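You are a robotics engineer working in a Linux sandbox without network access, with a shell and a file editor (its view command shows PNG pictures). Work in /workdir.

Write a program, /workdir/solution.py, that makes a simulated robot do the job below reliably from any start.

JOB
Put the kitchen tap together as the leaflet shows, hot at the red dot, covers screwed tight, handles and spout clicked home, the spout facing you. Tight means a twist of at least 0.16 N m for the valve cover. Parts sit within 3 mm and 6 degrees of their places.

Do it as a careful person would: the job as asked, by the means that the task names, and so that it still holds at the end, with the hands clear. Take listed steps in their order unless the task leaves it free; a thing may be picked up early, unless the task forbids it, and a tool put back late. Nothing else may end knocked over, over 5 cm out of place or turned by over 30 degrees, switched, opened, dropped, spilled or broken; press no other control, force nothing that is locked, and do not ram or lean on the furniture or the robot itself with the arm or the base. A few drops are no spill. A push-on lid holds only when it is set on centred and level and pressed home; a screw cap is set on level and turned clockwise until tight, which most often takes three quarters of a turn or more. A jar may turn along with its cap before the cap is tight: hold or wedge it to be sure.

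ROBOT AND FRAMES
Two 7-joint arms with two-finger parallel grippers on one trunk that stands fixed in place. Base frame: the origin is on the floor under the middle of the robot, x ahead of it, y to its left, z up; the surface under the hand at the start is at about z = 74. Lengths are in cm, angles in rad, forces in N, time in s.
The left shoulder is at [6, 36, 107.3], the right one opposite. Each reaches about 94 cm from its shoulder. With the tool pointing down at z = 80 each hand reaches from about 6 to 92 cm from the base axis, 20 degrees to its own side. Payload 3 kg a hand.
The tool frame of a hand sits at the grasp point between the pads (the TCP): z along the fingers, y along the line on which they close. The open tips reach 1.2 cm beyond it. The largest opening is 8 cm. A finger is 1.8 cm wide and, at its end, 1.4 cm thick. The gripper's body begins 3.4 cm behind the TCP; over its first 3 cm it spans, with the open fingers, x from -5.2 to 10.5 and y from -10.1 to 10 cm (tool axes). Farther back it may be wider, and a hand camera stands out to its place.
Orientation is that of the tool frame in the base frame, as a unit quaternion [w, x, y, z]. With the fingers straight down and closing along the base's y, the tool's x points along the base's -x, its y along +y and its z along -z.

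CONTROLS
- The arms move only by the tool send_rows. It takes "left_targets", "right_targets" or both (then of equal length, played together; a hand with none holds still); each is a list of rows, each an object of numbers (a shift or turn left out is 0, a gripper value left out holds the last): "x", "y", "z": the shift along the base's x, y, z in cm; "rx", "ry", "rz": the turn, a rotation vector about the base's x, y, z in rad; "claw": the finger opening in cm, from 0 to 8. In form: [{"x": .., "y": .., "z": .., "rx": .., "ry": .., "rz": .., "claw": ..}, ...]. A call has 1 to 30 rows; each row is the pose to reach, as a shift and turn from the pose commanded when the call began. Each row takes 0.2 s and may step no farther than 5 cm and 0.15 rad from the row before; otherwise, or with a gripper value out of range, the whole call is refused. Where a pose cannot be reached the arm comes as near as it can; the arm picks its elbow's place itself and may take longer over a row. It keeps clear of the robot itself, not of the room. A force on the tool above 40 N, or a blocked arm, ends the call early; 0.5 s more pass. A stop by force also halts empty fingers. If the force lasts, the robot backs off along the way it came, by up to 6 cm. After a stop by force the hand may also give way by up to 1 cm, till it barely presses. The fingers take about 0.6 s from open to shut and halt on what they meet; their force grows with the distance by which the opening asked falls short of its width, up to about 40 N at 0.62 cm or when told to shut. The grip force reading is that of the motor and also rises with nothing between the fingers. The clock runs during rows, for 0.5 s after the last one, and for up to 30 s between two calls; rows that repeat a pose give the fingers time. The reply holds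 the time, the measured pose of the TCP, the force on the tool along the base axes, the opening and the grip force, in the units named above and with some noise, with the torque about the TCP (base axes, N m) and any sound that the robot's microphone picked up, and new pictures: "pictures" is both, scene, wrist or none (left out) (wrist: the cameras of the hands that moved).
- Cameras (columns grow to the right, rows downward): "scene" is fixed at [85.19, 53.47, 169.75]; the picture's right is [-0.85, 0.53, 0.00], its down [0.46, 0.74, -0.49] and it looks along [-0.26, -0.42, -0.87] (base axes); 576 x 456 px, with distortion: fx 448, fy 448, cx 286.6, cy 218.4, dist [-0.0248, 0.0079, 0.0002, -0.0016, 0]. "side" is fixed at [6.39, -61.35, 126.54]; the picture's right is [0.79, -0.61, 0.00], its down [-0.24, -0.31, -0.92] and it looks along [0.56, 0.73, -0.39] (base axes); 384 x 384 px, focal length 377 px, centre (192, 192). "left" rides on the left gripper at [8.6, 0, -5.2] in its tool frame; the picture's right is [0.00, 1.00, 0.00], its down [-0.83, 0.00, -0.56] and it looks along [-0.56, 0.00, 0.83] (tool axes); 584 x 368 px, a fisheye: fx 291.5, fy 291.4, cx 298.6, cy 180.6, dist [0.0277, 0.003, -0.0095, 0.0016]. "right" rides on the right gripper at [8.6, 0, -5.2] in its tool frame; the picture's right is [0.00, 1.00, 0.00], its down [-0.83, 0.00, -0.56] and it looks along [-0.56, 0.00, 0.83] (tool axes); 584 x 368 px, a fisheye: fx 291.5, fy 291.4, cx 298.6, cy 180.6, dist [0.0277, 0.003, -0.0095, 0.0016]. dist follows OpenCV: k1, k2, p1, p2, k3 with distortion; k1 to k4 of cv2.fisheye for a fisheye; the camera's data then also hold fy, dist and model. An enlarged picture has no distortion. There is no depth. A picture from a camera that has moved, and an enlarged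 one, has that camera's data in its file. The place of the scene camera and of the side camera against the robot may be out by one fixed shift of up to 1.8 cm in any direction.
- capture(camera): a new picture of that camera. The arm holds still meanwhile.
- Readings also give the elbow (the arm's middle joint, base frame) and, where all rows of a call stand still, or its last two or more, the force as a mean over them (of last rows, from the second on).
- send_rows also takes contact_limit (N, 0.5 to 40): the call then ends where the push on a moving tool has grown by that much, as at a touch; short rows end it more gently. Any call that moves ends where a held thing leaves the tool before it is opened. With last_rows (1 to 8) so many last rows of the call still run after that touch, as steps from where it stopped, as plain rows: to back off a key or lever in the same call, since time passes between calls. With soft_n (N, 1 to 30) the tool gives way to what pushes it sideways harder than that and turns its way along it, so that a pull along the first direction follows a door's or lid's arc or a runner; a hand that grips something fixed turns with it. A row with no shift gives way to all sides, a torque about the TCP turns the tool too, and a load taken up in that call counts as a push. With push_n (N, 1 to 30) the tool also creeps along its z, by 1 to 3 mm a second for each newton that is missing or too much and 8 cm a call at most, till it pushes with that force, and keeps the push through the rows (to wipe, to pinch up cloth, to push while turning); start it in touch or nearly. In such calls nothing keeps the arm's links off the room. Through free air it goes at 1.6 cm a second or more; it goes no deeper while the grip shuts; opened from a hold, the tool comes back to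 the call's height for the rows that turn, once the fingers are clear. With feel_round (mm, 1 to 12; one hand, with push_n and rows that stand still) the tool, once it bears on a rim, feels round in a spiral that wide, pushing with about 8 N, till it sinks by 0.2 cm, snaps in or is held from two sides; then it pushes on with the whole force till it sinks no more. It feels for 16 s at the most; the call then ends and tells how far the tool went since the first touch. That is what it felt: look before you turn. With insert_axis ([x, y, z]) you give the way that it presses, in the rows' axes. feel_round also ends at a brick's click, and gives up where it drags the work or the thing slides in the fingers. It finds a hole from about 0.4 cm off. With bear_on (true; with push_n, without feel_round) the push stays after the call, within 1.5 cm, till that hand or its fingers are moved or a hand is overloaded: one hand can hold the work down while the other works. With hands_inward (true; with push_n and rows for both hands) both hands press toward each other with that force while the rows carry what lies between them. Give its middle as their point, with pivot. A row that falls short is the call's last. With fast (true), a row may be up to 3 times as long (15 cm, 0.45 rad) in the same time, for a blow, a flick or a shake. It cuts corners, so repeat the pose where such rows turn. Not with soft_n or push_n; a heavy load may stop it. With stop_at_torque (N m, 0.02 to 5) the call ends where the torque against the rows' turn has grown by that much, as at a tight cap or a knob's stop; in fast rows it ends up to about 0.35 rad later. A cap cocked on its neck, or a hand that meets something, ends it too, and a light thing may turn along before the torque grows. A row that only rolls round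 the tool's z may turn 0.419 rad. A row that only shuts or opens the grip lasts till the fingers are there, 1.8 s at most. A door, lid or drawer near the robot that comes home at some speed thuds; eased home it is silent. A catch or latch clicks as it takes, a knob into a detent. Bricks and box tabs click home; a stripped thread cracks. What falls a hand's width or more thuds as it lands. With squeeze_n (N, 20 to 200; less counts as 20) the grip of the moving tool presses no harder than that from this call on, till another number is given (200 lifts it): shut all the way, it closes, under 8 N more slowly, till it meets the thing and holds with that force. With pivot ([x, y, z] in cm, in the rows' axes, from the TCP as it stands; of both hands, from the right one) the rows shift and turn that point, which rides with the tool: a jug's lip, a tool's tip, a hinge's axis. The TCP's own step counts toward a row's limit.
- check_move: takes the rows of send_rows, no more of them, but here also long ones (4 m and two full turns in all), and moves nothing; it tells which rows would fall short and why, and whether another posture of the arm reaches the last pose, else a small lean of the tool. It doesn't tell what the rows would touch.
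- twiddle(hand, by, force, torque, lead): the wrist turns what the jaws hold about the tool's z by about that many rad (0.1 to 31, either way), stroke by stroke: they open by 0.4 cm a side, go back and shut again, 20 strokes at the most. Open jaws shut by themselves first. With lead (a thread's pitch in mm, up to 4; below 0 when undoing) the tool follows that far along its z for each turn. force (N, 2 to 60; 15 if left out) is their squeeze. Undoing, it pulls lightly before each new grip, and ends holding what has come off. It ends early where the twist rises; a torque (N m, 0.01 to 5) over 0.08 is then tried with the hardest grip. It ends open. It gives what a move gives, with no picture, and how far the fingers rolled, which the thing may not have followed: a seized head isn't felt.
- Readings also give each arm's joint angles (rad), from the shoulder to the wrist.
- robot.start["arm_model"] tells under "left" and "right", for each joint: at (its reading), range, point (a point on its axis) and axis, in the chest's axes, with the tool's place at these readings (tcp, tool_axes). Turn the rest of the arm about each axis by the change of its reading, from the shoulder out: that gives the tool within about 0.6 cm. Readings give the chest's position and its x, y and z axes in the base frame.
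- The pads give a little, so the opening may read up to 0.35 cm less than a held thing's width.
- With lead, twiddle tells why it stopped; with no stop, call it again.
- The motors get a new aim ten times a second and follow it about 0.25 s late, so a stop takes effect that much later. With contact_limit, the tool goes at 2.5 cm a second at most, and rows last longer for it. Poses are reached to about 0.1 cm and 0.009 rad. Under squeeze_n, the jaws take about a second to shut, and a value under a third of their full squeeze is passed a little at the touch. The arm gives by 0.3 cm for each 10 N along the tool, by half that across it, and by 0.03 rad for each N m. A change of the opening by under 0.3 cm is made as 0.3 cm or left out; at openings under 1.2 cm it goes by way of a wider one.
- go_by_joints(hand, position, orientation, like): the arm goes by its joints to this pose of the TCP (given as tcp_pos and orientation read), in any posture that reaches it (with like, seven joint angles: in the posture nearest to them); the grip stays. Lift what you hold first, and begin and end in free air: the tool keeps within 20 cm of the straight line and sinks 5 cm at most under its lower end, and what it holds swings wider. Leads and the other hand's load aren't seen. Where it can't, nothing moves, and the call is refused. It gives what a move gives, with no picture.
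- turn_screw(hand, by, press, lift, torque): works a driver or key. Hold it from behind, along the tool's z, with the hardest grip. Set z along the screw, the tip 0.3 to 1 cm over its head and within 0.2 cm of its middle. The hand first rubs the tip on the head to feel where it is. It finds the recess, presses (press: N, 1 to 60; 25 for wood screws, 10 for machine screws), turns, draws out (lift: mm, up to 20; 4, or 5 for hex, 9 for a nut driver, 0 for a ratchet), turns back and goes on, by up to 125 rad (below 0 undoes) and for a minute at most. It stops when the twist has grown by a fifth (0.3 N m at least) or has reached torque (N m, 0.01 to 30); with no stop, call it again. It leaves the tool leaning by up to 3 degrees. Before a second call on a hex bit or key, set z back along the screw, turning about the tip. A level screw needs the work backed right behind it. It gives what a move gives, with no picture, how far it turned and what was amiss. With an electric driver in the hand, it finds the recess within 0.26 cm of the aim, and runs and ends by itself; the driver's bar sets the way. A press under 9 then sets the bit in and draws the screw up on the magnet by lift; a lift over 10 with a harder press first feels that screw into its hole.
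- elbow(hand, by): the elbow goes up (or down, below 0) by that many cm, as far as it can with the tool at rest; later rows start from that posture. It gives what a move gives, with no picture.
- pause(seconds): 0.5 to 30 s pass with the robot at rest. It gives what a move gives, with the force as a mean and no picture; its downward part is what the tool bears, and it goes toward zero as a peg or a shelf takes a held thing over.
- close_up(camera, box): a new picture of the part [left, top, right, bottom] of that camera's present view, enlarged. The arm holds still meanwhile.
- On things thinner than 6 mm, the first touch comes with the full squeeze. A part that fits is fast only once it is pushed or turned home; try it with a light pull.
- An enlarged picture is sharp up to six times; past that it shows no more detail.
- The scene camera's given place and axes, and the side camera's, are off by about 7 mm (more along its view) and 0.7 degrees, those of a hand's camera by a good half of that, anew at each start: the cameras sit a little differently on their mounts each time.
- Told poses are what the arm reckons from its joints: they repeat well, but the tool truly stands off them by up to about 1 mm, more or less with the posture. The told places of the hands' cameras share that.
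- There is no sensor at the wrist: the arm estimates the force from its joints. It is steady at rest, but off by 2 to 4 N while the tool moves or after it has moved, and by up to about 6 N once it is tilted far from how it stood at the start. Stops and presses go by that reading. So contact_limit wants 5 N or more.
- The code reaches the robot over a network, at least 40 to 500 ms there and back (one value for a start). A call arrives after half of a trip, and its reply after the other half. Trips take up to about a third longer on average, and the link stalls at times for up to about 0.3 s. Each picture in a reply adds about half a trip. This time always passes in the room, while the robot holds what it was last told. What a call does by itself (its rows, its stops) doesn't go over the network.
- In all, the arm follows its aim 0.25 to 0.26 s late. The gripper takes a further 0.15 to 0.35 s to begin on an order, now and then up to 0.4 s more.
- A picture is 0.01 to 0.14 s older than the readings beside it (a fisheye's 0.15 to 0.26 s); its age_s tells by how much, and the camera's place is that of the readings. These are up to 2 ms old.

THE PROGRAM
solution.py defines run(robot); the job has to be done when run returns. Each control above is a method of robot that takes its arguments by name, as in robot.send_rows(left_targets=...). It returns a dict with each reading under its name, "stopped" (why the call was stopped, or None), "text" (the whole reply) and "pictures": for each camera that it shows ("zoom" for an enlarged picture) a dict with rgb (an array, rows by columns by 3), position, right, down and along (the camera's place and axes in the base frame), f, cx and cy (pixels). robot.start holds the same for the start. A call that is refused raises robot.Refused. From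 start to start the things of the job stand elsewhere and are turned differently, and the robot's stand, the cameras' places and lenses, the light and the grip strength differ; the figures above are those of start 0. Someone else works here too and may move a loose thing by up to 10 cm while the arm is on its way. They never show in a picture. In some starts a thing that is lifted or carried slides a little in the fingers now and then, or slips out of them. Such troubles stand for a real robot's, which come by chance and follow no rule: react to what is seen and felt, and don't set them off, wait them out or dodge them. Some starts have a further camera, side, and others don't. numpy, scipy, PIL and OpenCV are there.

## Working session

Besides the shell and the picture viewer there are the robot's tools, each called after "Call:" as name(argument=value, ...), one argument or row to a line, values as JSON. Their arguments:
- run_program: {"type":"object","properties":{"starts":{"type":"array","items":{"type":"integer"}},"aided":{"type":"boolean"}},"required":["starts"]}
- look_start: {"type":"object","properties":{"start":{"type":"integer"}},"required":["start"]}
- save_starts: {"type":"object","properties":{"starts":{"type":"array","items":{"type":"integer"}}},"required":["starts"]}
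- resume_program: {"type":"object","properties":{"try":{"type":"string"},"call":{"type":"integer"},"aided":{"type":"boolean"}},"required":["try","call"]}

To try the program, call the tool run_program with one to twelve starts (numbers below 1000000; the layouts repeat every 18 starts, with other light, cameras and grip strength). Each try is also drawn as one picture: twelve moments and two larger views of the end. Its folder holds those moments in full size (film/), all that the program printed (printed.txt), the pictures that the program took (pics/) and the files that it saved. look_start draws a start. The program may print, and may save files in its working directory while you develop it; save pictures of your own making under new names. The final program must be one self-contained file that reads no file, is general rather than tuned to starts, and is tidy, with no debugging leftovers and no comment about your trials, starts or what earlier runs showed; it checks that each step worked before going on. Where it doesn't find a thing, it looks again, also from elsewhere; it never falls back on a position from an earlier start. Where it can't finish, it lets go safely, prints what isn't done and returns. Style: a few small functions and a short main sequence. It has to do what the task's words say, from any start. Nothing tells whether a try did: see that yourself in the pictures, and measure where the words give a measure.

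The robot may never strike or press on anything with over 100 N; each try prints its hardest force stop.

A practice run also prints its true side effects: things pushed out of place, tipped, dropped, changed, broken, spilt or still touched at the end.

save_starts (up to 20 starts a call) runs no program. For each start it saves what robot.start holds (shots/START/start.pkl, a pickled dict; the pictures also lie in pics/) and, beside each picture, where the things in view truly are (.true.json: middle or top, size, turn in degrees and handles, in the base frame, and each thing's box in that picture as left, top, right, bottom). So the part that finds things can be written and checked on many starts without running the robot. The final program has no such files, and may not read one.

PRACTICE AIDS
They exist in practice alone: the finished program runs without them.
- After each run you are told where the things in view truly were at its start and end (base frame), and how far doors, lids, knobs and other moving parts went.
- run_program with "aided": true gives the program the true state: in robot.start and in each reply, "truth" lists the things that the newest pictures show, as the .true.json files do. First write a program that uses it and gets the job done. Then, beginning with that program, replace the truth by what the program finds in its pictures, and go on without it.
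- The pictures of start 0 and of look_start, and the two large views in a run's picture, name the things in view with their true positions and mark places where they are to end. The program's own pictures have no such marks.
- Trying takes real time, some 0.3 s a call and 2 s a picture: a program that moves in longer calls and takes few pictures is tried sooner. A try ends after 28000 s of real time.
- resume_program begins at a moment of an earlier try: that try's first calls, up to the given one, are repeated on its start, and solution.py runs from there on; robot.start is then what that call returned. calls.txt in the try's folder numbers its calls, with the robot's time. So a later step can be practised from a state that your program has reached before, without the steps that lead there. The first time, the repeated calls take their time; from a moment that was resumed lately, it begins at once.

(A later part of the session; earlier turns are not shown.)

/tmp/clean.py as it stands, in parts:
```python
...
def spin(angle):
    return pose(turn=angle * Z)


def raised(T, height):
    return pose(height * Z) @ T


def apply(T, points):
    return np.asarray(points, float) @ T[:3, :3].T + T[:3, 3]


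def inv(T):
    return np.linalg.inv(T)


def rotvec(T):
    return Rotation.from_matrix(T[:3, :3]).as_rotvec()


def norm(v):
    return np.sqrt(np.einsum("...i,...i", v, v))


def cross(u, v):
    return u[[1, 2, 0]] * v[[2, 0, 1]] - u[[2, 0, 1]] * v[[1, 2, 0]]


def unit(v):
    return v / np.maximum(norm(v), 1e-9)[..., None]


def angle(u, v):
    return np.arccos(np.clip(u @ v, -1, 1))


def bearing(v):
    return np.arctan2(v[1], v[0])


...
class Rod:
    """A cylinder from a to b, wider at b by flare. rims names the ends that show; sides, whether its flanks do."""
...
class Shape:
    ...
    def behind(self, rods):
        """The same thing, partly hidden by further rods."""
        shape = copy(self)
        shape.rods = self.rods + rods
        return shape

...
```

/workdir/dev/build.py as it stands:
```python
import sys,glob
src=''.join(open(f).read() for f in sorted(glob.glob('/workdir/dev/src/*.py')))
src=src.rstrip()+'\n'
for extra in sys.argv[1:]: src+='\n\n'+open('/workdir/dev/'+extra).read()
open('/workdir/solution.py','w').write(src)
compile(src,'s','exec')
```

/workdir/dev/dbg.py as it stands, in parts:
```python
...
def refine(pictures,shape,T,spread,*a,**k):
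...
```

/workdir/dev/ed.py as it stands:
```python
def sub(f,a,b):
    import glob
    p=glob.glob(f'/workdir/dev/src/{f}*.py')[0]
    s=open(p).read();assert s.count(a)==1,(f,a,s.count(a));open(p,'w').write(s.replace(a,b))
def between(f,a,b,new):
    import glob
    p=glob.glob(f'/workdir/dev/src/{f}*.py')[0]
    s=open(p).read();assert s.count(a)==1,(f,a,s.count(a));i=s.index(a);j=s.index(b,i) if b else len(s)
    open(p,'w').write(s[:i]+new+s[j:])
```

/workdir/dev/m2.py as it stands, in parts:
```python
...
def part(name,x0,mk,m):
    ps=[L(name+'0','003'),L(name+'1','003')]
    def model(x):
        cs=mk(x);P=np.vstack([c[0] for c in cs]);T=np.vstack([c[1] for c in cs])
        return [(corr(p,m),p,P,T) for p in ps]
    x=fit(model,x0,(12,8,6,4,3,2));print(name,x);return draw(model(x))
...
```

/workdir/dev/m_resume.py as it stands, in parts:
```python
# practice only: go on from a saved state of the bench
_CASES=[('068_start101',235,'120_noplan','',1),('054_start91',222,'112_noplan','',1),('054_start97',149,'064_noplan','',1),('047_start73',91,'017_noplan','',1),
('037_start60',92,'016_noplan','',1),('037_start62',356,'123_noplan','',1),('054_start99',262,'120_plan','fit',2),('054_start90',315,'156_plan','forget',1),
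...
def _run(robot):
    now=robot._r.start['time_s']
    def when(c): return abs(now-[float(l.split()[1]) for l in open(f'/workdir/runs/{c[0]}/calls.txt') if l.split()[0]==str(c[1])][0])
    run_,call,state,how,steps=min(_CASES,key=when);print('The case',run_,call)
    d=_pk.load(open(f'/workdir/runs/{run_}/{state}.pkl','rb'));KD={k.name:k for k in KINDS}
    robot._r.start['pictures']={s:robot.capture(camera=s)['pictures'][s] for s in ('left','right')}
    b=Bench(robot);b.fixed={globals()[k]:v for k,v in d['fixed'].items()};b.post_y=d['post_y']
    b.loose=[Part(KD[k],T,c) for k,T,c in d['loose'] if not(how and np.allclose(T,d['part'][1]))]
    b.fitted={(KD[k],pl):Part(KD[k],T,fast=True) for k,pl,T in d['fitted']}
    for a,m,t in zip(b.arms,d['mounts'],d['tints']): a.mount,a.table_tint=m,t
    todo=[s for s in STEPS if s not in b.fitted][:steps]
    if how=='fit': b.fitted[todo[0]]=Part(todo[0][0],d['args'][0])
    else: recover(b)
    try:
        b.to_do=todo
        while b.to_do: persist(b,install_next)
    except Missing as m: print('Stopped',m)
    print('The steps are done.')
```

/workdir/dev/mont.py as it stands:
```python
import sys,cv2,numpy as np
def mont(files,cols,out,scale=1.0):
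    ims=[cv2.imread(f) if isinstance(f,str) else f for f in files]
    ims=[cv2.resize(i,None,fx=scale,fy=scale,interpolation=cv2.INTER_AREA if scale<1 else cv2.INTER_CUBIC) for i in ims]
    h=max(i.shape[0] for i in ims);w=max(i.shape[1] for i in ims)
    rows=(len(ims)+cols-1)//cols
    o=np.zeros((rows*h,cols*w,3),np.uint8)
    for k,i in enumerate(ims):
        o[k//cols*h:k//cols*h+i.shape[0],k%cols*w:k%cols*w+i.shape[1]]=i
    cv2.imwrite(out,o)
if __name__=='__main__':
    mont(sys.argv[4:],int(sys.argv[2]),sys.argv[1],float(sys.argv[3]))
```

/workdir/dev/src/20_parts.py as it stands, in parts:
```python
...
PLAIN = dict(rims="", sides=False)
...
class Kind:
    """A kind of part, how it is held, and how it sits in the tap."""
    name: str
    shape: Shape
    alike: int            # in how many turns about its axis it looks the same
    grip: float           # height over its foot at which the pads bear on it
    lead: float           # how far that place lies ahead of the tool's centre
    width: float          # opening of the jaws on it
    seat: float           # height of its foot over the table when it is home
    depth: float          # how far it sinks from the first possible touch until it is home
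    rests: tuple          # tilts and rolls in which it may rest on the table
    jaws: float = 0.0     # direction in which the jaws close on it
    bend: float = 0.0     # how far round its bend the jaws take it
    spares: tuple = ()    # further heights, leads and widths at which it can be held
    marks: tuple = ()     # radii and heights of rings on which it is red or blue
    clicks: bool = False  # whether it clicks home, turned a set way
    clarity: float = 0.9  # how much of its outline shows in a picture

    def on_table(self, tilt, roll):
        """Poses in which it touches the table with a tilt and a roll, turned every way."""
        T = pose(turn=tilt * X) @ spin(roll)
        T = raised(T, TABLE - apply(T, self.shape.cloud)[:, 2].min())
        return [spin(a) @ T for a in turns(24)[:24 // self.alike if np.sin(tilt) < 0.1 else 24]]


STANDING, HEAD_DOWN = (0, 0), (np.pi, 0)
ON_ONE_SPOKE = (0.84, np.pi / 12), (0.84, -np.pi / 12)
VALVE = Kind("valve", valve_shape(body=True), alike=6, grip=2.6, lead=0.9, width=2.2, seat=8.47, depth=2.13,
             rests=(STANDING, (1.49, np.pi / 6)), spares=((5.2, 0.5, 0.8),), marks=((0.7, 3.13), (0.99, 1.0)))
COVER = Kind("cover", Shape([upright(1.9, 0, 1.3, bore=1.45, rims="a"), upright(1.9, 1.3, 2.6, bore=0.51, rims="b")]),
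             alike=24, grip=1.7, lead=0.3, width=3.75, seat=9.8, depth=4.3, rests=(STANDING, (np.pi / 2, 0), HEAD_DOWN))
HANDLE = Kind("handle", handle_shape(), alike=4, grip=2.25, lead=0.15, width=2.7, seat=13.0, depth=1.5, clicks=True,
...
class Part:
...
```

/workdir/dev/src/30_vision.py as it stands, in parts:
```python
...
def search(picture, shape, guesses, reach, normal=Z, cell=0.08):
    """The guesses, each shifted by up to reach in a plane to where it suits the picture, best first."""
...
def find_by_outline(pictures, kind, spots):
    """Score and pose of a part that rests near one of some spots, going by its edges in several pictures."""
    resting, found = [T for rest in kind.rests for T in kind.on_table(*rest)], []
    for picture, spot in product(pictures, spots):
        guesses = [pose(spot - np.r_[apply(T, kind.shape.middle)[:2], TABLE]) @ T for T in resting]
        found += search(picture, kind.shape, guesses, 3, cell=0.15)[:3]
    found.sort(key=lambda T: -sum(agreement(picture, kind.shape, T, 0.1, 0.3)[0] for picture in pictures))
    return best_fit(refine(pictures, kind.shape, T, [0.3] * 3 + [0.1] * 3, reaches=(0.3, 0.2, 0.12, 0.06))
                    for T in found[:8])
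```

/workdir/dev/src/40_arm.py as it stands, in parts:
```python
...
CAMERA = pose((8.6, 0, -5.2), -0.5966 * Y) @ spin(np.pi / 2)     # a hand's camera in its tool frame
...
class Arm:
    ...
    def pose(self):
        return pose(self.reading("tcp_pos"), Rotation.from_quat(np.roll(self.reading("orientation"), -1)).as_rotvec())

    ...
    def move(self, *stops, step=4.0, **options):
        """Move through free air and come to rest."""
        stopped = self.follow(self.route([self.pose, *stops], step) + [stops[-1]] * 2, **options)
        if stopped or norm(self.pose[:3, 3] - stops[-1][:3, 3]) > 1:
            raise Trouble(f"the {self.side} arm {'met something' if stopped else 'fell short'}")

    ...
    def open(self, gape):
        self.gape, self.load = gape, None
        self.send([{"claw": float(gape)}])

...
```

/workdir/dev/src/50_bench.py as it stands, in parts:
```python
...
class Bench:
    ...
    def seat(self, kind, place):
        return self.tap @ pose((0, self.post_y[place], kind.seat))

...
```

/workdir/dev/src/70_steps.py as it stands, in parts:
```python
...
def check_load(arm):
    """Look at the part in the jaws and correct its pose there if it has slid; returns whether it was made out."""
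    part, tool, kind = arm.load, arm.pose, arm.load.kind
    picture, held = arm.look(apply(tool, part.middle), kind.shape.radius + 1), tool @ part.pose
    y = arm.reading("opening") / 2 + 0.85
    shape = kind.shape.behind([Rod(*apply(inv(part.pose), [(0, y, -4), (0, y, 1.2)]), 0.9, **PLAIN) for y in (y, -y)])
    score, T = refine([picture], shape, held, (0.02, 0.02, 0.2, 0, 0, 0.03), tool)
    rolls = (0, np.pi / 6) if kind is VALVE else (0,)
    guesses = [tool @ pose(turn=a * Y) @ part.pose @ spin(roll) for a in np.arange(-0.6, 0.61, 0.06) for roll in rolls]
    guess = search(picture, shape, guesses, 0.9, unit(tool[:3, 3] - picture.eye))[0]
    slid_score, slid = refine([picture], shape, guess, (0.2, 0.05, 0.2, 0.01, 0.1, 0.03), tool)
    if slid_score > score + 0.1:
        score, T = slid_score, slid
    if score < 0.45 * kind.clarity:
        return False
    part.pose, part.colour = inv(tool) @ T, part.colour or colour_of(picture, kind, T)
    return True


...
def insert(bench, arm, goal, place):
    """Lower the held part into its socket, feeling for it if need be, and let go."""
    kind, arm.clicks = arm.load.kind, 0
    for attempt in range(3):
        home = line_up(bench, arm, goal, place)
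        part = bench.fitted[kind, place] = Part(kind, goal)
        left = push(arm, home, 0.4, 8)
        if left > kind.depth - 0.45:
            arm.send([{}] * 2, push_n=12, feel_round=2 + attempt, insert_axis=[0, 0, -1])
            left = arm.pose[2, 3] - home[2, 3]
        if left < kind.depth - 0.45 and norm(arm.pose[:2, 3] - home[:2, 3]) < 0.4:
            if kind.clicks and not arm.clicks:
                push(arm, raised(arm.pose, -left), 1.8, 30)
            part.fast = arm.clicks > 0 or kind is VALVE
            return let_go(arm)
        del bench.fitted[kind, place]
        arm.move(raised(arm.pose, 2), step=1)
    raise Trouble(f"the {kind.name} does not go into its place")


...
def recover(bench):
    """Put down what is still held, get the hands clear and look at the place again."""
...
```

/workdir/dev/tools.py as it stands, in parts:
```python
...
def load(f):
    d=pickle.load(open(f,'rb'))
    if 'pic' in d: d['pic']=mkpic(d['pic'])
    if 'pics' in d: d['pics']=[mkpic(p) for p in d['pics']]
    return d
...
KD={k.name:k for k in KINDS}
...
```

```bash
cd /workdir/dev; cat > t43.py <<'E'
from tools import *
import time
for f in sorted(glob.glob('/workdir/runs/0[5-7]*/*_ledge.pkl')):
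    d=load(f);kind=KD[d['kind']]
    if np.ptp(d['spots'][:,2])<0.1: continue
    old=kind.rests;res=[]
    for extra in ((),((0.5,0),)):
        kind.rests=old+extra;t=time.time();s,T=find_by_outline(d['pics'],kind,d['spots']);res.append((round(s,2),T[:3,3].round(1),round(np.degrees(angle(T[:3,2],Z))),round(time.time()-t)))
    kind.rests=old;print(f[14:],kind.name,res,flush=True)
E
timeout 550 python3 t43.py; grep -h -A0 "push 8" ../runs/0[4-7]*/log.txt | wc -l; for f in ../runs/0[3-7]*/log.txt; do awk -v f=$f '/^PLAN/{k=$3} /push 8/{if(k=="cover") print $4}' $f; done | sort -n | awk '{a[NR]=$1} END{print NR; for(i=1;i<=5;i++) printf "%s ",a[i]; print ""; for(i=NR-20;i<=NR;i++) printf "%s ",a[i]}'
```

```text
061_start99/024_ledge.pkl bush [(0.9, array([74.5, -5.9, 83.5]), 19, 4), (0.9, array([74.4, -5.9, 83.5]), 20, 7)]
067_start99/024_ledge.pkl bush [(0.95, array([74.4, -5.9, 83.4]), 20, 4), (0.96, array([74.4, -5.9, 83.4]), 20, 8)]
071_start115/097_ledge.pkl cover [(0.31, array([69.6,  1. , 84. ]), 4, 7), (1.03, array([69.7,  2.1, 86.9]), 41, 12)]
973
150
0.38 0.44 0.45 0.45 0.45 
0.83 0.83 0.84 0.84 0.84 0.84 0.84 0.84 0.84 0.84 0.84 0.84 0.85 0.86 0.86 0.86 0.87 0.89 0.92 1.07 2.91 
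```

```bash
cd /workdir/dev; cat > t44.py <<'E'
from tools import *
import time
k=int(sys.argv[1]);n=0;tt=0
files=[f for r in ('047','051','054','068','071') for f in sorted(glob.glob(f'/workdir/runs/{r}*/*_fit.pkl'))]
import re
for run in sorted({f.rsplit('/',1)[0] for f in files})[k::2]:
    ns=[int(m) for m in re.findall(r'fit (\d+) check_load',open(run+'/log.txt').read())]
    for a,b in zip(ns[::2],ns[1::2]):
        d,e=load(f'{run}/{a:03d}_fit.pkl'),load(f'{run}/{b:03d}_fit.pkl');kind=KD[d['kind']]
        if e['score']<d['score']+0.1 and n%6: n+=1;continue
        n+=1
        picture=d['pics'][0];tool=picture.told@inv(CAMERA);P=inv(tool)@d['guess'];y=kind.width/2+0.8
        shape = kind.shape.behind([Rod(*apply(inv(P), [(0, y, -4), (0, y, 1.2)]), 0.9, **PLAIN) for y in (y, -y)])
        t=time.time()
        rolls = (0, np.pi / 6) if kind is VALVE else (0,);view=unit(tool[:3, 3] - picture.eye)
        guesses=[pose(s*cross(tool[:3,1],view))@tool@pose(turn=a*Y)@P@spin(r) for s,a,r in product(np.arange(-0.9,0.91,0.3),np.arange(-0.6,0.61,0.06),rolls)]
        g=search(picture,shape,guesses,0.15,view)[0]
        s,T=refine([picture],shape,g,(0.2,0.05,0.2,0.01,0.1,0.03),tool);tt=max(tt,time.time()-t)
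        f=lambda T:np.r_[apply(inv(tool)@T,kind.shape.middle)-apply(P,kind.shape.middle),rotvec(inv(tool)@T@inv(P))[1]].round(2)
        if max(s,e['score'])>d['score']+0.1: print(run[14:],a,kind.name,round(d['score'],2),'old',round(e['score'],2),f(e['pose']),'new',round(s,2),f(T),'<<<' if norm(f(T)-f(e['pose']))>.15 else '',flush=True)
print(n,tt)
E
(timeout 560 python3 t44.py 0 > o0.txt 2>&1 &  timeout 560 python3 t44.py 1 > o1.txt 2>&1; wait); cat o0.txt o1.txt | cut -c1-170
```

```text
047_start65 80 handle 0.36 old 0.61 [ 0.03 -0.02 -0.04 -0.05] new 0.62 [ 0.03 -0.   -0.04 -0.05] 
047_start69 73 handle 0.25 old 0.45 [-0.1  -0.07 -0.28 -0.22] new 0.56 [-0.03 -0.05 -0.21 -0.15] 
047_start69 84 handle 0.45 old 0.63 [ 0.06 -0.08 -0.1  -0.06] new 0.65 [ 0.07 -0.08 -0.1  -0.06] 
047_start71 84 handle 0.35 old 0.54 [ 0.    0.01 -0.13 -0.06] new 0.56 [ 0.    0.   -0.12 -0.06] 
051_start77 362 handle 0.48 old 0.59 [ 0.06 -0.02 -0.03 -0.05] new 0.6 [ 0.06 -0.02 -0.04 -0.05] 
051_start79 375 handle 0.3 old 0.52 [-0.01 -0.02 -0.15 -0.1 ] new 0.51 [-0.01 -0.02 -0.15 -0.1 ] 
051_start79 585 bush -0.01 old 0.26 [-0.04  0.01 -0.23  0.19] new 0.26 [-0.03  0.   -0.24  0.19] 
051_start81 262 handle 0.33 old 0.71 [ 0.08  0.03 -0.01 -0.06] new 0.73 [ 0.08  0.03 -0.   -0.06] 
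051_start83 270 handle 0.45 old 0.63 [ 0.05 -0.03 -0.02 -0.04] new 0.59 [ 0.06 -0.03 -0.03 -0.04] 
051_start85 277 handle 0.51 old 0.7 [-0.01  0.1  -0.04  0.03] new 0.68 [ 0.01  0.04 -0.05  0.03] 
051_start85 309 handle 0.15 old 0.58 [-0.07  0.09 -0.17  0.16] new 0.53 [-0.1   0.11 -0.14  0.22] 
051_start87 309 handle 0.34 old 0.49 [-0.   -0.06 -0.02 -0.05] new 0.52 [ 0.   -0.06 -0.02 -0.05] 
054_start90 148 handle 0.2 old 0.49 [-0.09 -0.06 -0.18 -0.12] new 0.52 [-0.1  -0.06 -0.17 -0.12] 
054_start92 89 handle 0.41 old 0.64 [ 0.16 -0.01 -0.09 -0.05] new 0.64 [ 0.16 -0.   -0.1  -0.05] 
054_start92 104 handle 0.52 old 0.63 [ 0.06 -0.01 -0.03 -0.02] new 0.62 [ 0.06 -0.01 -0.03 -0.02] 
054_start94 99 handle 0.5 old 0.6 [-0.08  0.02  0.01 -0.02] new 0.59 [-0.08  0.02  0.01 -0.02] 
054_start96 34 valve 0.77 old 0.93 [ 0.1   0.12 -0.14  0.  ] new 0.92 [ 0.1   0.12 -0.14  0.  ] 
054_start96 89 handle 0.52 old 0.65 [-0.02  0.07 -0.13 -0.03] new 0.66 [-0.01  0.08 -0.13 -0.03] 
068_start101 104 handle 0.37 old 0.54 [ 0.11 -0.02 -0.1  -0.08] new 0.53 [ 0.1  -0.02 -0.09 -0.08] 
068_start103 19 valve -0.06 old 0.29 [-0.54  0.7  -0.88 -0.33] new 0.21 [-0.21 -0.11 -0.28  0.36] <<<
068_start103 21 valve 0.05 old 0.3 [-0.5  -0.48 -0.33 -0.23] new 0.25 [-0.11 -0.04 -0.33  0.28] <<<
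071_start115 71 cover -0.04 old 0.56 [0.45 0.68 0.3  0.01] new 0.6 [0.21 0.03 0.56 0.06] <<<
071_start117 89 handle 0.44 old 0.57 [ 0.05  0.   -0.03 -0.03] new 0.57 [ 0.05  0.01 -0.03 -0.03] 
071_start117 104 handle 0.47 old 0.6 [ 0.05  0.02  0.02 -0.04] new 0.6 [ 0.05  0.02  0.02 -0.04] 
071_start119 104 handle 0.39 old 0.63 [ 0.09  0.04 -0.02 -0.05] new 0.67 [ 0.09  0.04 -0.02 -0.05] 
071_start121 19 valve 0.7 old 0.85 [ 0.01  0.07  0.01 -0.  ] new 0.85 [ 0.01  0.07  0.01 -0.  ] 
071_start121 95 handle 0.44 old 0.7 [ 0.05  0.1   0.02 -0.04] new 0.68 [ 0.05  0.08  0.01 -0.04] 
071_start123 89 handle 0.45 old 0.65 [ 0.14 -0.09 -0.01 -0.03] new 0.68 [ 0.15 -0.08 -0.02 -0.03] 
071_start123 104 handle 0.47 old 0.63 [ 0.07  0.08 -0.03 -0.04] new 0.64 [ 0.07  0.08 -0.03 -0.04] 
222 0.7944285869598389
047_start66 16 valve 0.3 old 0.83 [-0.1  -0.03  0.53 -0.01] new 0.83 [-0.09 -0.03  0.53 -0.01] 
047_start66 27 valve 0.33 old 0.88 [ 0.04 -0.09  0.3   0.01] new 0.88 [ 0.04 -0.1   0.3   0.01] 
047_start66 97 handle 0.31 old 0.51 [-0.01 -0.06 -0.11 -0.07] new 0.51 [ 0.   -0.06 -0.13 -0.07] 
047_start68 80 handle 0.47 old 0.61 [ 0.12  0.02  0.02 -0.02] new 0.59 [ 0.12  0.02  0.03 -0.02] 
047_start76 43 valve 0.33 old 0.91 [ 0.02 -0.02  0.34  0.  ] new 0.9 [ 0.02 -0.02  0.34  0.  ] 
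047_start76 91 handle 0.5 old 0.62 [ 0.01  0.04  0.01 -0.03] new 0.64 [ 0.01  0.04  0.01 -0.03] 
051_start80 247 handle 0.49 old 0.6 [ 0.03 -0.04 -0.08 -0.02] new 0.59 [ 0.03 -0.04 -0.08 -0.01] 
051_start82 177 valve 0.79 old 0.89 [-0.07 -0.03 -0.04 -0.  ] new 0.9 [-0.08 -0.03 -0.03 -0.  ] 
051_start82 285 handle 0.44 old 0.61 [ 0.03  0.03 -0.   -0.06] new 0.63 [ 0.04  0.05 -0.01 -0.06] 
051_start88 247 handle 0.5 old 0.63 [ 0.09  0.12  0.05 -0.02] new 0.64 [ 0.08  0.12  0.06 -0.02] 
054_start89 97 handle 0.5 old 0.69 [ 0.1   0.03 -0.02 -0.04] new 0.61 [ 0.08 -0.01 -0.   -0.04] 
054_start89 112 handle 0.35 old 0.6 [ 0.12 -0.04 -0.04 -0.06] new 0.61 [ 0.12 -0.04 -0.04 -0.06] 
054_start91 89 handle 0.37 old 0.65 [ 0.17 -0.04 -0.01 -0.08] new 0.65 [ 0.17 -0.04 -0.01 -0.08] 
054_start91 104 handle 0.27 old 0.45 [ 0.28  0.07  0.01 -0.06] new 0.45 [ 0.28  0.07  0.01 -0.06] 
054_start95 72 cover 0.47 old 0.7 [ 0.19  0.04 -0.15  0.01] new 0.73 [ 0.2   0.04 -0.16  0.01] 
068_start102 128 handle 0.44 old 0.58 [ 0.    0.07 -0.   -0.05] new 0.57 [-0.    0.07  0.   -0.05] 
068_start104 107 handle 0.5 old 0.6 [ 0.07 -0.03 -0.02 -0.04] new 0.62 [ 0.07 -0.03 -0.02 -0.04] 
068_start108 69 cover 0.98 old 1.0 [ 0.07  0.04 -0.04 -0.  ] new 1.1 [ 0.07  0.04 -0.04 -0.  ] 
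068_start110 104 handle 0.47 old 0.6 [ 0.04  0.    0.04 -0.02] new 0.6 [ 0.04  0.    0.04 -0.02] 
068_start112 98 handle 0.39 old 0.57 [ 0.02 -0.11  0.1  -0.04] new 0.57 [ 0.02 -0.11  0.09 -0.04] 
068_start112 113 handle 0.43 old 0.62 [ 0.09 -0.03  0.   -0.04] new 0.63 [ 0.11 -0.03 -0.   -0.04] 
071_start114 89 handle 0.59 old 0.7 [-0.   -0.06  0.03 -0.02] new 0.69 [ 0.01 -0.06  0.02 -0.02] 
071_start114 104 handle 0.49 old 0.61 [-0.04 -0.03  0.   -0.03] new 0.61 [-0.04 -0.02  0.01 -0.02] 
071_start114 122 bush 0.34 old 0.96 [ 0.16 -0.01 -0.15  0.17] new 1.0 [ 0.16 -0.01 -0.15  0.17] 
071_start116 112 handle 0.45 old 0.61 [ 0.06  0.07 -0.04 -0.06] new 0.6 [ 0.06  0.07 -0.03 -0.05] 
071_start118 89 handle 0.45 old 0.55 [ 0.05 -0.1   0.03 -0.02] new 0.57 [ 0.03 -0.11  0.04 -0.02] 
071_start120 44 valve 0.8 old 0.86 [ 0.21 -0.   -0.09 -0.03] new 0.93 [ 0.21 -0.   -0.09 -0.03] 
071_start120 125 handle 0.29 old 0.45 [-0.    0.05  0.14  0.01] new 0.42 [ 0.23  0.12 -0.05 -0.05] <<<
071_start124 99 handle 0.59 old 0.67 [ 0.02 -0.04  0.01 -0.03] new 0.72 [-0.   -0.05  0.03 -0.02] 
219 0.8141722679138184
```

```bash
cd /workdir/dev; cat > e3.py <<'E'
from ed import *
sub('20','''    clarity: float = 0.9  # how much''','''    lead_in: float = 0.45  # how far it sinks from the first possible touch until its socket guides it
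    clarity: float = 0.9  # how much''')
sub('20','''STANDING, HEAD_DOWN = (0, 0), (np.pi, 0)''','''STANDING, COCKED, HEAD_DOWN = (0, 0), (0.5, 0), (np.pi, 0)''')
sub('20','''seat=9.8, depth=4.3, rests=(STANDING, (np.pi / 2, 0), HEAD_DOWN))''','''seat=9.8, depth=4.3, lead_in=1.9,
             rests=(STANDING, (np.pi / 2, 0), HEAD_DOWN))''')
import re
p='/workdir/dev/src/20_parts.py';s=open(p).read()
i=s.index('    alike: int');j=s.index('    def on_table')
blk='\n'.join((l.split('#')[0].rstrip().ljust(27)+'#'+l.split('#',1)[1]) if '#' in l else l for l in s[i:j].split('\n'))
open(p,'w').write(s[:i]+blk+s[j:])
sub('30','[T for rest in kind.rests for T in kind.on_table(*rest)], []','[T for rest in (*kind.rests, COCKED) for T in kind.on_table(*rest)], []')
between('70','    rolls = (0, np.pi / 6) if kind is VALVE','    slid_score, slid','''    view, rolls = unit(tool[:3, 3] - picture.eye), (0, np.pi / 6) if kind is VALVE else (0,)
    guesses = [pose(slide * cross(tool[:3, 1], view)) @ tool @ pose(turn=a * Y) @ part.pose @ spin(roll)
               for slide, a, roll in product(np.linspace(-0.9, 0.9, 7), np.linspace(-0.6, 0.6, 21), rolls)]
    guess = search(picture, shape, guesses, 0.15, view)[0]
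''')
sub('70','''        if left > kind.depth - 0.45:''','''        if left > kind.depth - kind.lead_in:''')
sub('70','''        if left < kind.depth - 0.45 and''','''        if left < kind.depth - kind.lead_in and''')
sub('70','''        arm.move(raised(arm.pose, 2), step=1)
    raise''','''        arm.move(raised(arm.pose, kind.depth + 2 - left), step=1)
    raise''')
E
python3 e3.py; sed -n '/^class Kind/,/^STEPS/p' src/20_parts.py; sed -n '147,175p' ../runs/071_start115/calls.txt | cut -c1-60 | tr '\n' ';'; ls ../runs/071_start115/*plan*
```

```text
class Kind:
    """A kind of part, how it is held, and how it sits in the tap."""
    name: str
    shape: Shape
    alike: int             # in how many turns about its axis it looks the same
    grip: float            # height over its foot at which the pads bear on it
    lead: float            # how far that place lies ahead of the tool's centre
    width: float           # opening of the jaws on it
    seat: float            # height of its foot over the table when it is home
    depth: float           # how far it sinks from the first possible touch until it is home
    rests: tuple           # tilts and rolls in which it may rest on the table
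    jaws: float = 0.0      # direction in which the jaws close on it
    bend: float = 0.0      # how far round its bend the jaws take it
    spares: tuple = ()     # further heights, leads and widths at which it can be held
    marks: tuple = ()      # radii and heights of rings on which it is red or blue
    clicks: bool = False   # whether it clicks home, turned a set way
    lead_in: float = 0.45  # how far it sinks from the first possible touch until its socket guides it
    clarity: float = 0.9   # how much of its outline shows in a picture

    def on_table(self, tilt, roll):
        """Poses in which it touches the table with a tilt and a roll, turned every way."""
        T = pose(turn=tilt * X) @ spin(roll)
        T = raised(T, TABLE - apply(T, self.shape.cloud)[:, 2].min())
        return [spin(a) @ T for a in turns(24)[:24 // self.alike if np.sin(tilt) < 0.1 else 24]]


STANDING, COCKED, HEAD_DOWN = (0, 0), (0.5, 0), (np.pi, 0)
ON_ONE_SPOKE = (0.84, np.pi / 12), (0.84, -np.pi / 12)
VALVE = Kind("valve", valve_shape(body=True), alike=6, grip=2.6, lead=0.9, width=2.2, seat=8.47, depth=2.13,
             rests=(STANDING, (1.49, np.pi / 6)), spares=((5.2, 0.5, 0.8),), marks=((0.7, 3.13), (0.99, 1.0)))
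COVER = Kind("cover", Shape([upright(1.9, 0, 1.3, bore=1.45, rims="a"), upright(1.9, 1.3, 2.6, bore=0.51, rims="b")]),
             alike=24, grip=1.7, lead=0.3, width=3.75, seat=9.8, depth=4.3, lead_in=1.9,
             rests=(STANDING, (np.pi / 2, 0), HEAD_DOWN))
HANDLE = Kind("handle", handle_shape(), alike=4, grip=2.25, lead=0.15, width=2.7, seat=13.0, depth=1.5, clicks=True,
              rests=(STANDING, (1.065, np.pi / 4), HEAD_DOWN, *ON_ONE_SPOKE), jaws=np.pi / 4,
              spares=((0.65, 0.3, 2.2),), marks=((0.6, 3.2),), clarity=0.6)
BUSH = Kind("bush", Shape([upright(1.35, 0, 2, bore=1.06, rims="a"), upright(1.7, 2, 2.9, bore=1.06)]), alike=24,
            grip=2.45, lead=0.65, width=3.3, seat=7.8, depth=2.0, rests=(STANDING, (1.4, 0), HEAD_DOWN),
            spares=((0.8, 0.55, 2.7),))
SPOUT = Kind("spout", spout_shape(), alike=1, grip=13.0, lead=0.0, width=2.2, seat=7.82, depth=2.8, clicks=True,
             rests=((np.pi / 2, 0), (np.pi / 2, np.pi)), bend=0.4, clarity=0.5)
STEPS = [(VALVE, "hot"), (VALVE, "cold"), (COVER, "hot"), (COVER, "cold"), (HANDLE, "hot"), (HANDLE, "cold"),
147 368.2 s check_move;148 369.1 s send_rows;149 371.8 s send_rows;150 372.0 s capture;151 372.3 s close_up;152 375.2 s close_up;153 378.4 s send_rows;154 378.6 s close_up;155 381.8 s send_rows;156 383.6 s send_rows;157 385.7 s send_rows;158 388.8 s send_rows;159 390.4 s elbow;160 390.6 s close_up;161 390.9 s close_up;162 393.2 s send_rows;163 395.0 s send_rows;164 399.1 s send_rows;165 400.2 s send_rows;166 402.7 s send_rows;167 405.0 s send_rows;168 405.2 s close_up;169 408.0 s send_rows;170 408.2 s close_up;171 412.3 s send_rows;172 412.5 s close_up;173 415.4 s send_rows;174 415.6 s close_up;175 419.2 s send_rows;../runs/071_start115/012_plan.pkl
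../runs/071_start115/027_plan.pkl
../runs/071_start115/042_plan.pkl
../runs/071_start115/063_plan.pkl
```

```bash
cd /workdir/dev; python3 - <<'E'
s=open('m_resume.py').read()
s=s.replace("_CASES=[","_CASES=[('071_start115',159,'063_plan','held',1),('071_start115',161,'063_plan','wrong',1),('071_start115',166,'063_plan','fit',1),")
s=s.replace("    else: recover(b)\n","""    elif how in('held','wrong'):
        arm=b.arms[0];arm.gape=5.2;G=_pk.load(open(f'/workdir/runs/{run_}/071_fit.pkl','rb'))['guess'];W=_pk.load(open(f'/workdir/runs/{run_}/072_fit.pkl','rb'))['pose']
        arm.load=Part(COVER,inv(arm.pose)@G);goal=b.seat(*todo[0]);goal=goal@spin(bearing((inv(goal)@G)[:,0]))
        if how=='wrong':
            real=check_load
            def once(arm):
                arm.load.pose=inv(arm.pose)@W;globals()['check_load']=real;return True
            globals()['check_load']=once
        try: insert(b,arm,goal,todo[0][1])
        except Trouble as t: print('Trying again',t);recover(b)
    else: recover(b)
""")
open('m_resume.py','w').write(s)
E
python3 build.py dbg.py m_resume.py
```

```text
(no output)
```

Call:
resume_program(
  try="071_start115",
  call=159,
)

```text
start 115: the program ran to its end; ended at 557 s after 22 calls; force stops 0; side effects: none; picture: runs/072_start115/film.png
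truly, at the start (base frame, cm): hot tap valve middle [59.7, 15.3, 77.0], turned -42.0 degrees; cold tap valve middle [80.7, 10.1, 77.0], turned 34.0 degrees; spout bush middle [71.4, 49.4, 75.4], turned -3.0 degrees; valve cover middle [92.6, 31.3, 75.3], turned 84.0 degrees; hot tap handle middle [46.9, 0.2, 75.6], turned 57.0 degrees; valve cover middle [81.9, 38.2, 75.3], turned -119.0 degrees; cold tap handle middle [55.5, -19.7, 75.6], turned -18.0 degrees; tap spout middle [76.5, -23.1, 75.2], turned -130.0 degrees
truly, at the end (base frame, cm): hot tap valve middle [69.4, 16.5, 85.5], turned -150.0 degrees; cold tap valve middle [69.5, 1.5, 85.5], turned 89.0 degrees; spout bush middle [71.4, 49.4, 75.4], turned -3.0 degrees; valve cover middle [69.5, 1.5, 85.1], turned 45.0 degrees; hot tap handle middle [46.9, 0.2, 75.6], turned 57.0 degrees; valve cover middle [69.5, 16.5, 85.1], turned -138.0 degrees; cold tap handle middle [55.5, -19.7, 75.6], turned -18.0 degrees; tap spout middle [76.5, -23.1, 75.2], turned -130.0 degrees; tap leaflet middle [98.1, 5.2, 87.3], turned -94.0 degrees
The case 071_start115 159
The steps are done.
```

Call:
resume_program(
  try="071_start115",
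  call=161,
)

```text
start 115: the program ran to its end; ended at 640 s after 66 calls; force stops 0; side effects: none; picture: runs/073_start115/film.png
truly, at the start (base frame, cm): hot tap valve middle [59.7, 15.3, 77.0], turned -42.0 degrees; cold tap valve middle [80.7, 10.1, 77.0], turned 34.0 degrees; spout bush middle [71.4, 49.4, 75.4], turned -3.0 degrees; valve cover middle [92.6, 31.3, 75.3], turned 84.0 degrees; hot tap handle middle [46.9, 0.2, 75.6], turned 57.0 degrees; valve cover middle [81.9, 38.2, 75.3], turned -119.0 degrees; cold tap handle middle [55.5, -19.7, 75.6], turned -18.0 degrees; tap spout middle [76.5, -23.1, 75.2], turned -130.0 degrees
truly, at the end (base frame, cm): hot tap valve middle [69.4, 16.5, 85.5], turned -150.0 degrees; cold tap valve middle [69.5, 1.5, 85.5], turned 109.0 degrees; spout bush middle [71.4, 49.4, 75.4], turned -3.0 degrees; valve cover middle [69.5, 1.5, 85.1], turned 30.0 degrees; hot tap handle middle [46.9, 0.2, 75.6], turned 57.0 degrees; valve cover middle [69.5, 16.5, 85.1], turned -138.0 degrees; cold tap handle middle [55.5, -19.7, 75.6], turned -18.0 degrees; tap spout middle [76.5, -23.1, 75.2], turned -130.0 degrees; tap leaflet middle [98.1, 5.2, 87.3], turned -94.0 degrees
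The case 071_start115 161
Trying again the cover does not go into its place
The steps are done.
```

Call:
resume_program(
  try="071_start115",
  call=166,
)

```text
start 115: the program ran to its end; ended at 577 s after 44 calls; force stops 0; side effects: none; picture: runs/074_start115/film.png
truly, at the start (base frame, cm): hot tap valve middle [59.7, 15.3, 77.0], turned -42.0 degrees; cold tap valve middle [80.7, 10.1, 77.0], turned 34.0 degrees; spout bush middle [71.4, 49.4, 75.4], turned -3.0 degrees; valve cover middle [92.6, 31.3, 75.3], turned 84.0 degrees; hot tap handle middle [46.9, 0.2, 75.6], turned 57.0 degrees; valve cover middle [81.9, 38.2, 75.3], turned -119.0 degrees; cold tap handle middle [55.5, -19.7, 75.6], turned -18.0 degrees; tap spout middle [76.5, -23.1, 75.2], turned -130.0 degrees
truly, at the end (base frame, cm): hot tap valve middle [69.4, 16.5, 85.5], turned -150.0 degrees; cold tap valve middle [69.4, 1.5, 85.5], turned 89.0 degrees; spout bush middle [71.4, 49.4, 75.4], turned -3.0 degrees; valve cover middle [69.5, 1.5, 85.1], turned 88.0 degrees; hot tap handle middle [46.9, 0.2, 75.6], turned 57.0 degrees; valve cover middle [69.5, 16.5, 85.1], turned -138.0 degrees; cold tap handle middle [55.5, -19.7, 75.6], turned -18.0 degrees; tap spout middle [76.5, -23.1, 75.2], turned -130.0 degrees; tap leaflet middle [98.1, 5.2, 87.3], turned -94.0 degrees
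The case 071_start115 166
Trying again: the cover is not in its place.
The steps are done.
```

```bash
cd /workdir; for r in 072 073 074; do grep -v "^   fit" runs/${r}_start115/log.txt | cut -c1-190 | head -40; echo; done
```

```text
The case 071_start115 159
  LOAD True 3.63 [0.28 0.02 0.44] [ 0.    0.01 -0.  ] true-fit None
  shift [-0.17  0.12  0.  ]
  push 8 left 0.46 off [0.05 0.07] F [-0.5, -2.6, 1.8] True
  seen cover False (0.41, 0)
  touch screw_tight left [69.5  1.5 86.2 -0.  -0.   0.  -1.2]
  # 17 twiddle 485.8 fingers rolled: 18.675
  # 18 twiddle 550.4 fingers rolled: 7.871 STOP the twist at the wrist rose to the torque asked for
  seen cover True (-0.05, 0)
The steps are done.
cpu 2

The case 071_start115 161
  shift [-0.17  0.11  0.  ]
  push 8 left 2.95 off [ 0.03 -0.02] F [-1.8, -2.3, 1.4] True
  # 8 send_ro 418.2 the left tool went since the first touch: [0.01, 0.02, -0.11]
  LOAD True 3.66 [ 0.02 -0.03 -0.13] [ 0.   -0.    0.08] true-fit None
  shift [-0.    0.09  0.  ]
  push 8 left 2.93 off [-0.02 -0.  ] F [-2.8, -1.3, 1.7] True
  # 16 send_ro 447.4 the left tool went since the first touch: [0.08, 0.03, -0.16]
  LOAD True 3.66 [-0.18 -0.23 -0.19] [ 0.   -0.03 -0.02] true-fit None
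  shift [-0.06  0.13  0.  ]
  push 8 left 3.01 off [ 0.01 -0.04] F [-2.0, -1.8, 1.3] True
  # 24 send_ro 470.9 the left tool went since the first touch: [0.19, 0.69, -1.2] STOP it sank and bears again, or is held from two sides; the comm
Trying again the cover does not go into its place
   load True 3.66 [-0.   -0.02 -0.07] [-0.   -0.    0.01] true-fit None
  push 6 left 0.4 off [-0.02  0.09] F [-2.5, -1.9, 2.4] True
   recognise 10 1.18 cover  [41.75 17.31 74.    0.    4.59] cpu 1.8
PLAN #36 cover  [41.8 17.3 74.   0. ] ('left', 3.8, array([41.8, 17.3, 76. , -0. , -0. , -1.2]), array([69.5,  1.5, 85.8, -0. , -0. , -1.3]), 0) cpu 2.9
   load True 3.66 [ 0.07  0.   -0.06] [-0.    0.    0.01] true-fit None
  shift [-0.08  0.04  0.  ]
  push 8 left 0.46 off [ 0.03 -0.  ] F [-1.0, -1.8, 3.2] True
  seen cover False (0.46, 0)
  touch screw_tight left [69.5  1.5 86.2 -0.  -0.   0.  -1.2]
  # 61 twiddle 610.3 fingers rolled: 18.675
  # 62 twiddle 633.8 fingers rolled: 0.017 STOP the twist at the wrist rose to the torque asked for
  seen cover True (-0.01, 0)
The steps are done.
cpu 9

The case 071_start115 166
  seen cover False None
LEDGE 24 cover 1.02 [ 69.64   2.1   86.95  41.04 -23.46] cpu 10.5
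Trying again: the cover is not in its place.
PLAN #15 cover  [69.6  2.1 87.  41. ] ('left', 3.8, array([69.2,  1. , 88.5,  0.3, -0.1, -2. ]), array([69.5,  1.6, 85.8, -0.3, -0.1, -1.3]), 0) cpu 1.3
  LOAD True 3.66 [-0.14  0.03  0.16] [-0.   -0.   -0.03] true-fit None
  shift [-0.09  0.05  0.  ]
  push 8 left 0.43 off [0.03 0.01] F [-2.1, -1.9, 0.9] True
  seen cover False (0.44, 0)
  touch screw_tight left [69.5  1.5 86.2 -0.  -0.   0.  -1.2]
  # 39 twiddle 546.5 fingers rolled: 18.675
  # 40 twiddle 570.2 fingers rolled: 0.297 STOP the twist at the wrist rose to the torque asked for
  seen cover True (-0.03, 0)
The steps are done.
cpu 15
```

```bash
cd /workdir/dev; python3 build.py dbg.py; df -h /workdir | tail -1; du -sh ../runs
```

```text
/dev/vda        252G   32G   50G  40% /
31G	../runs
```

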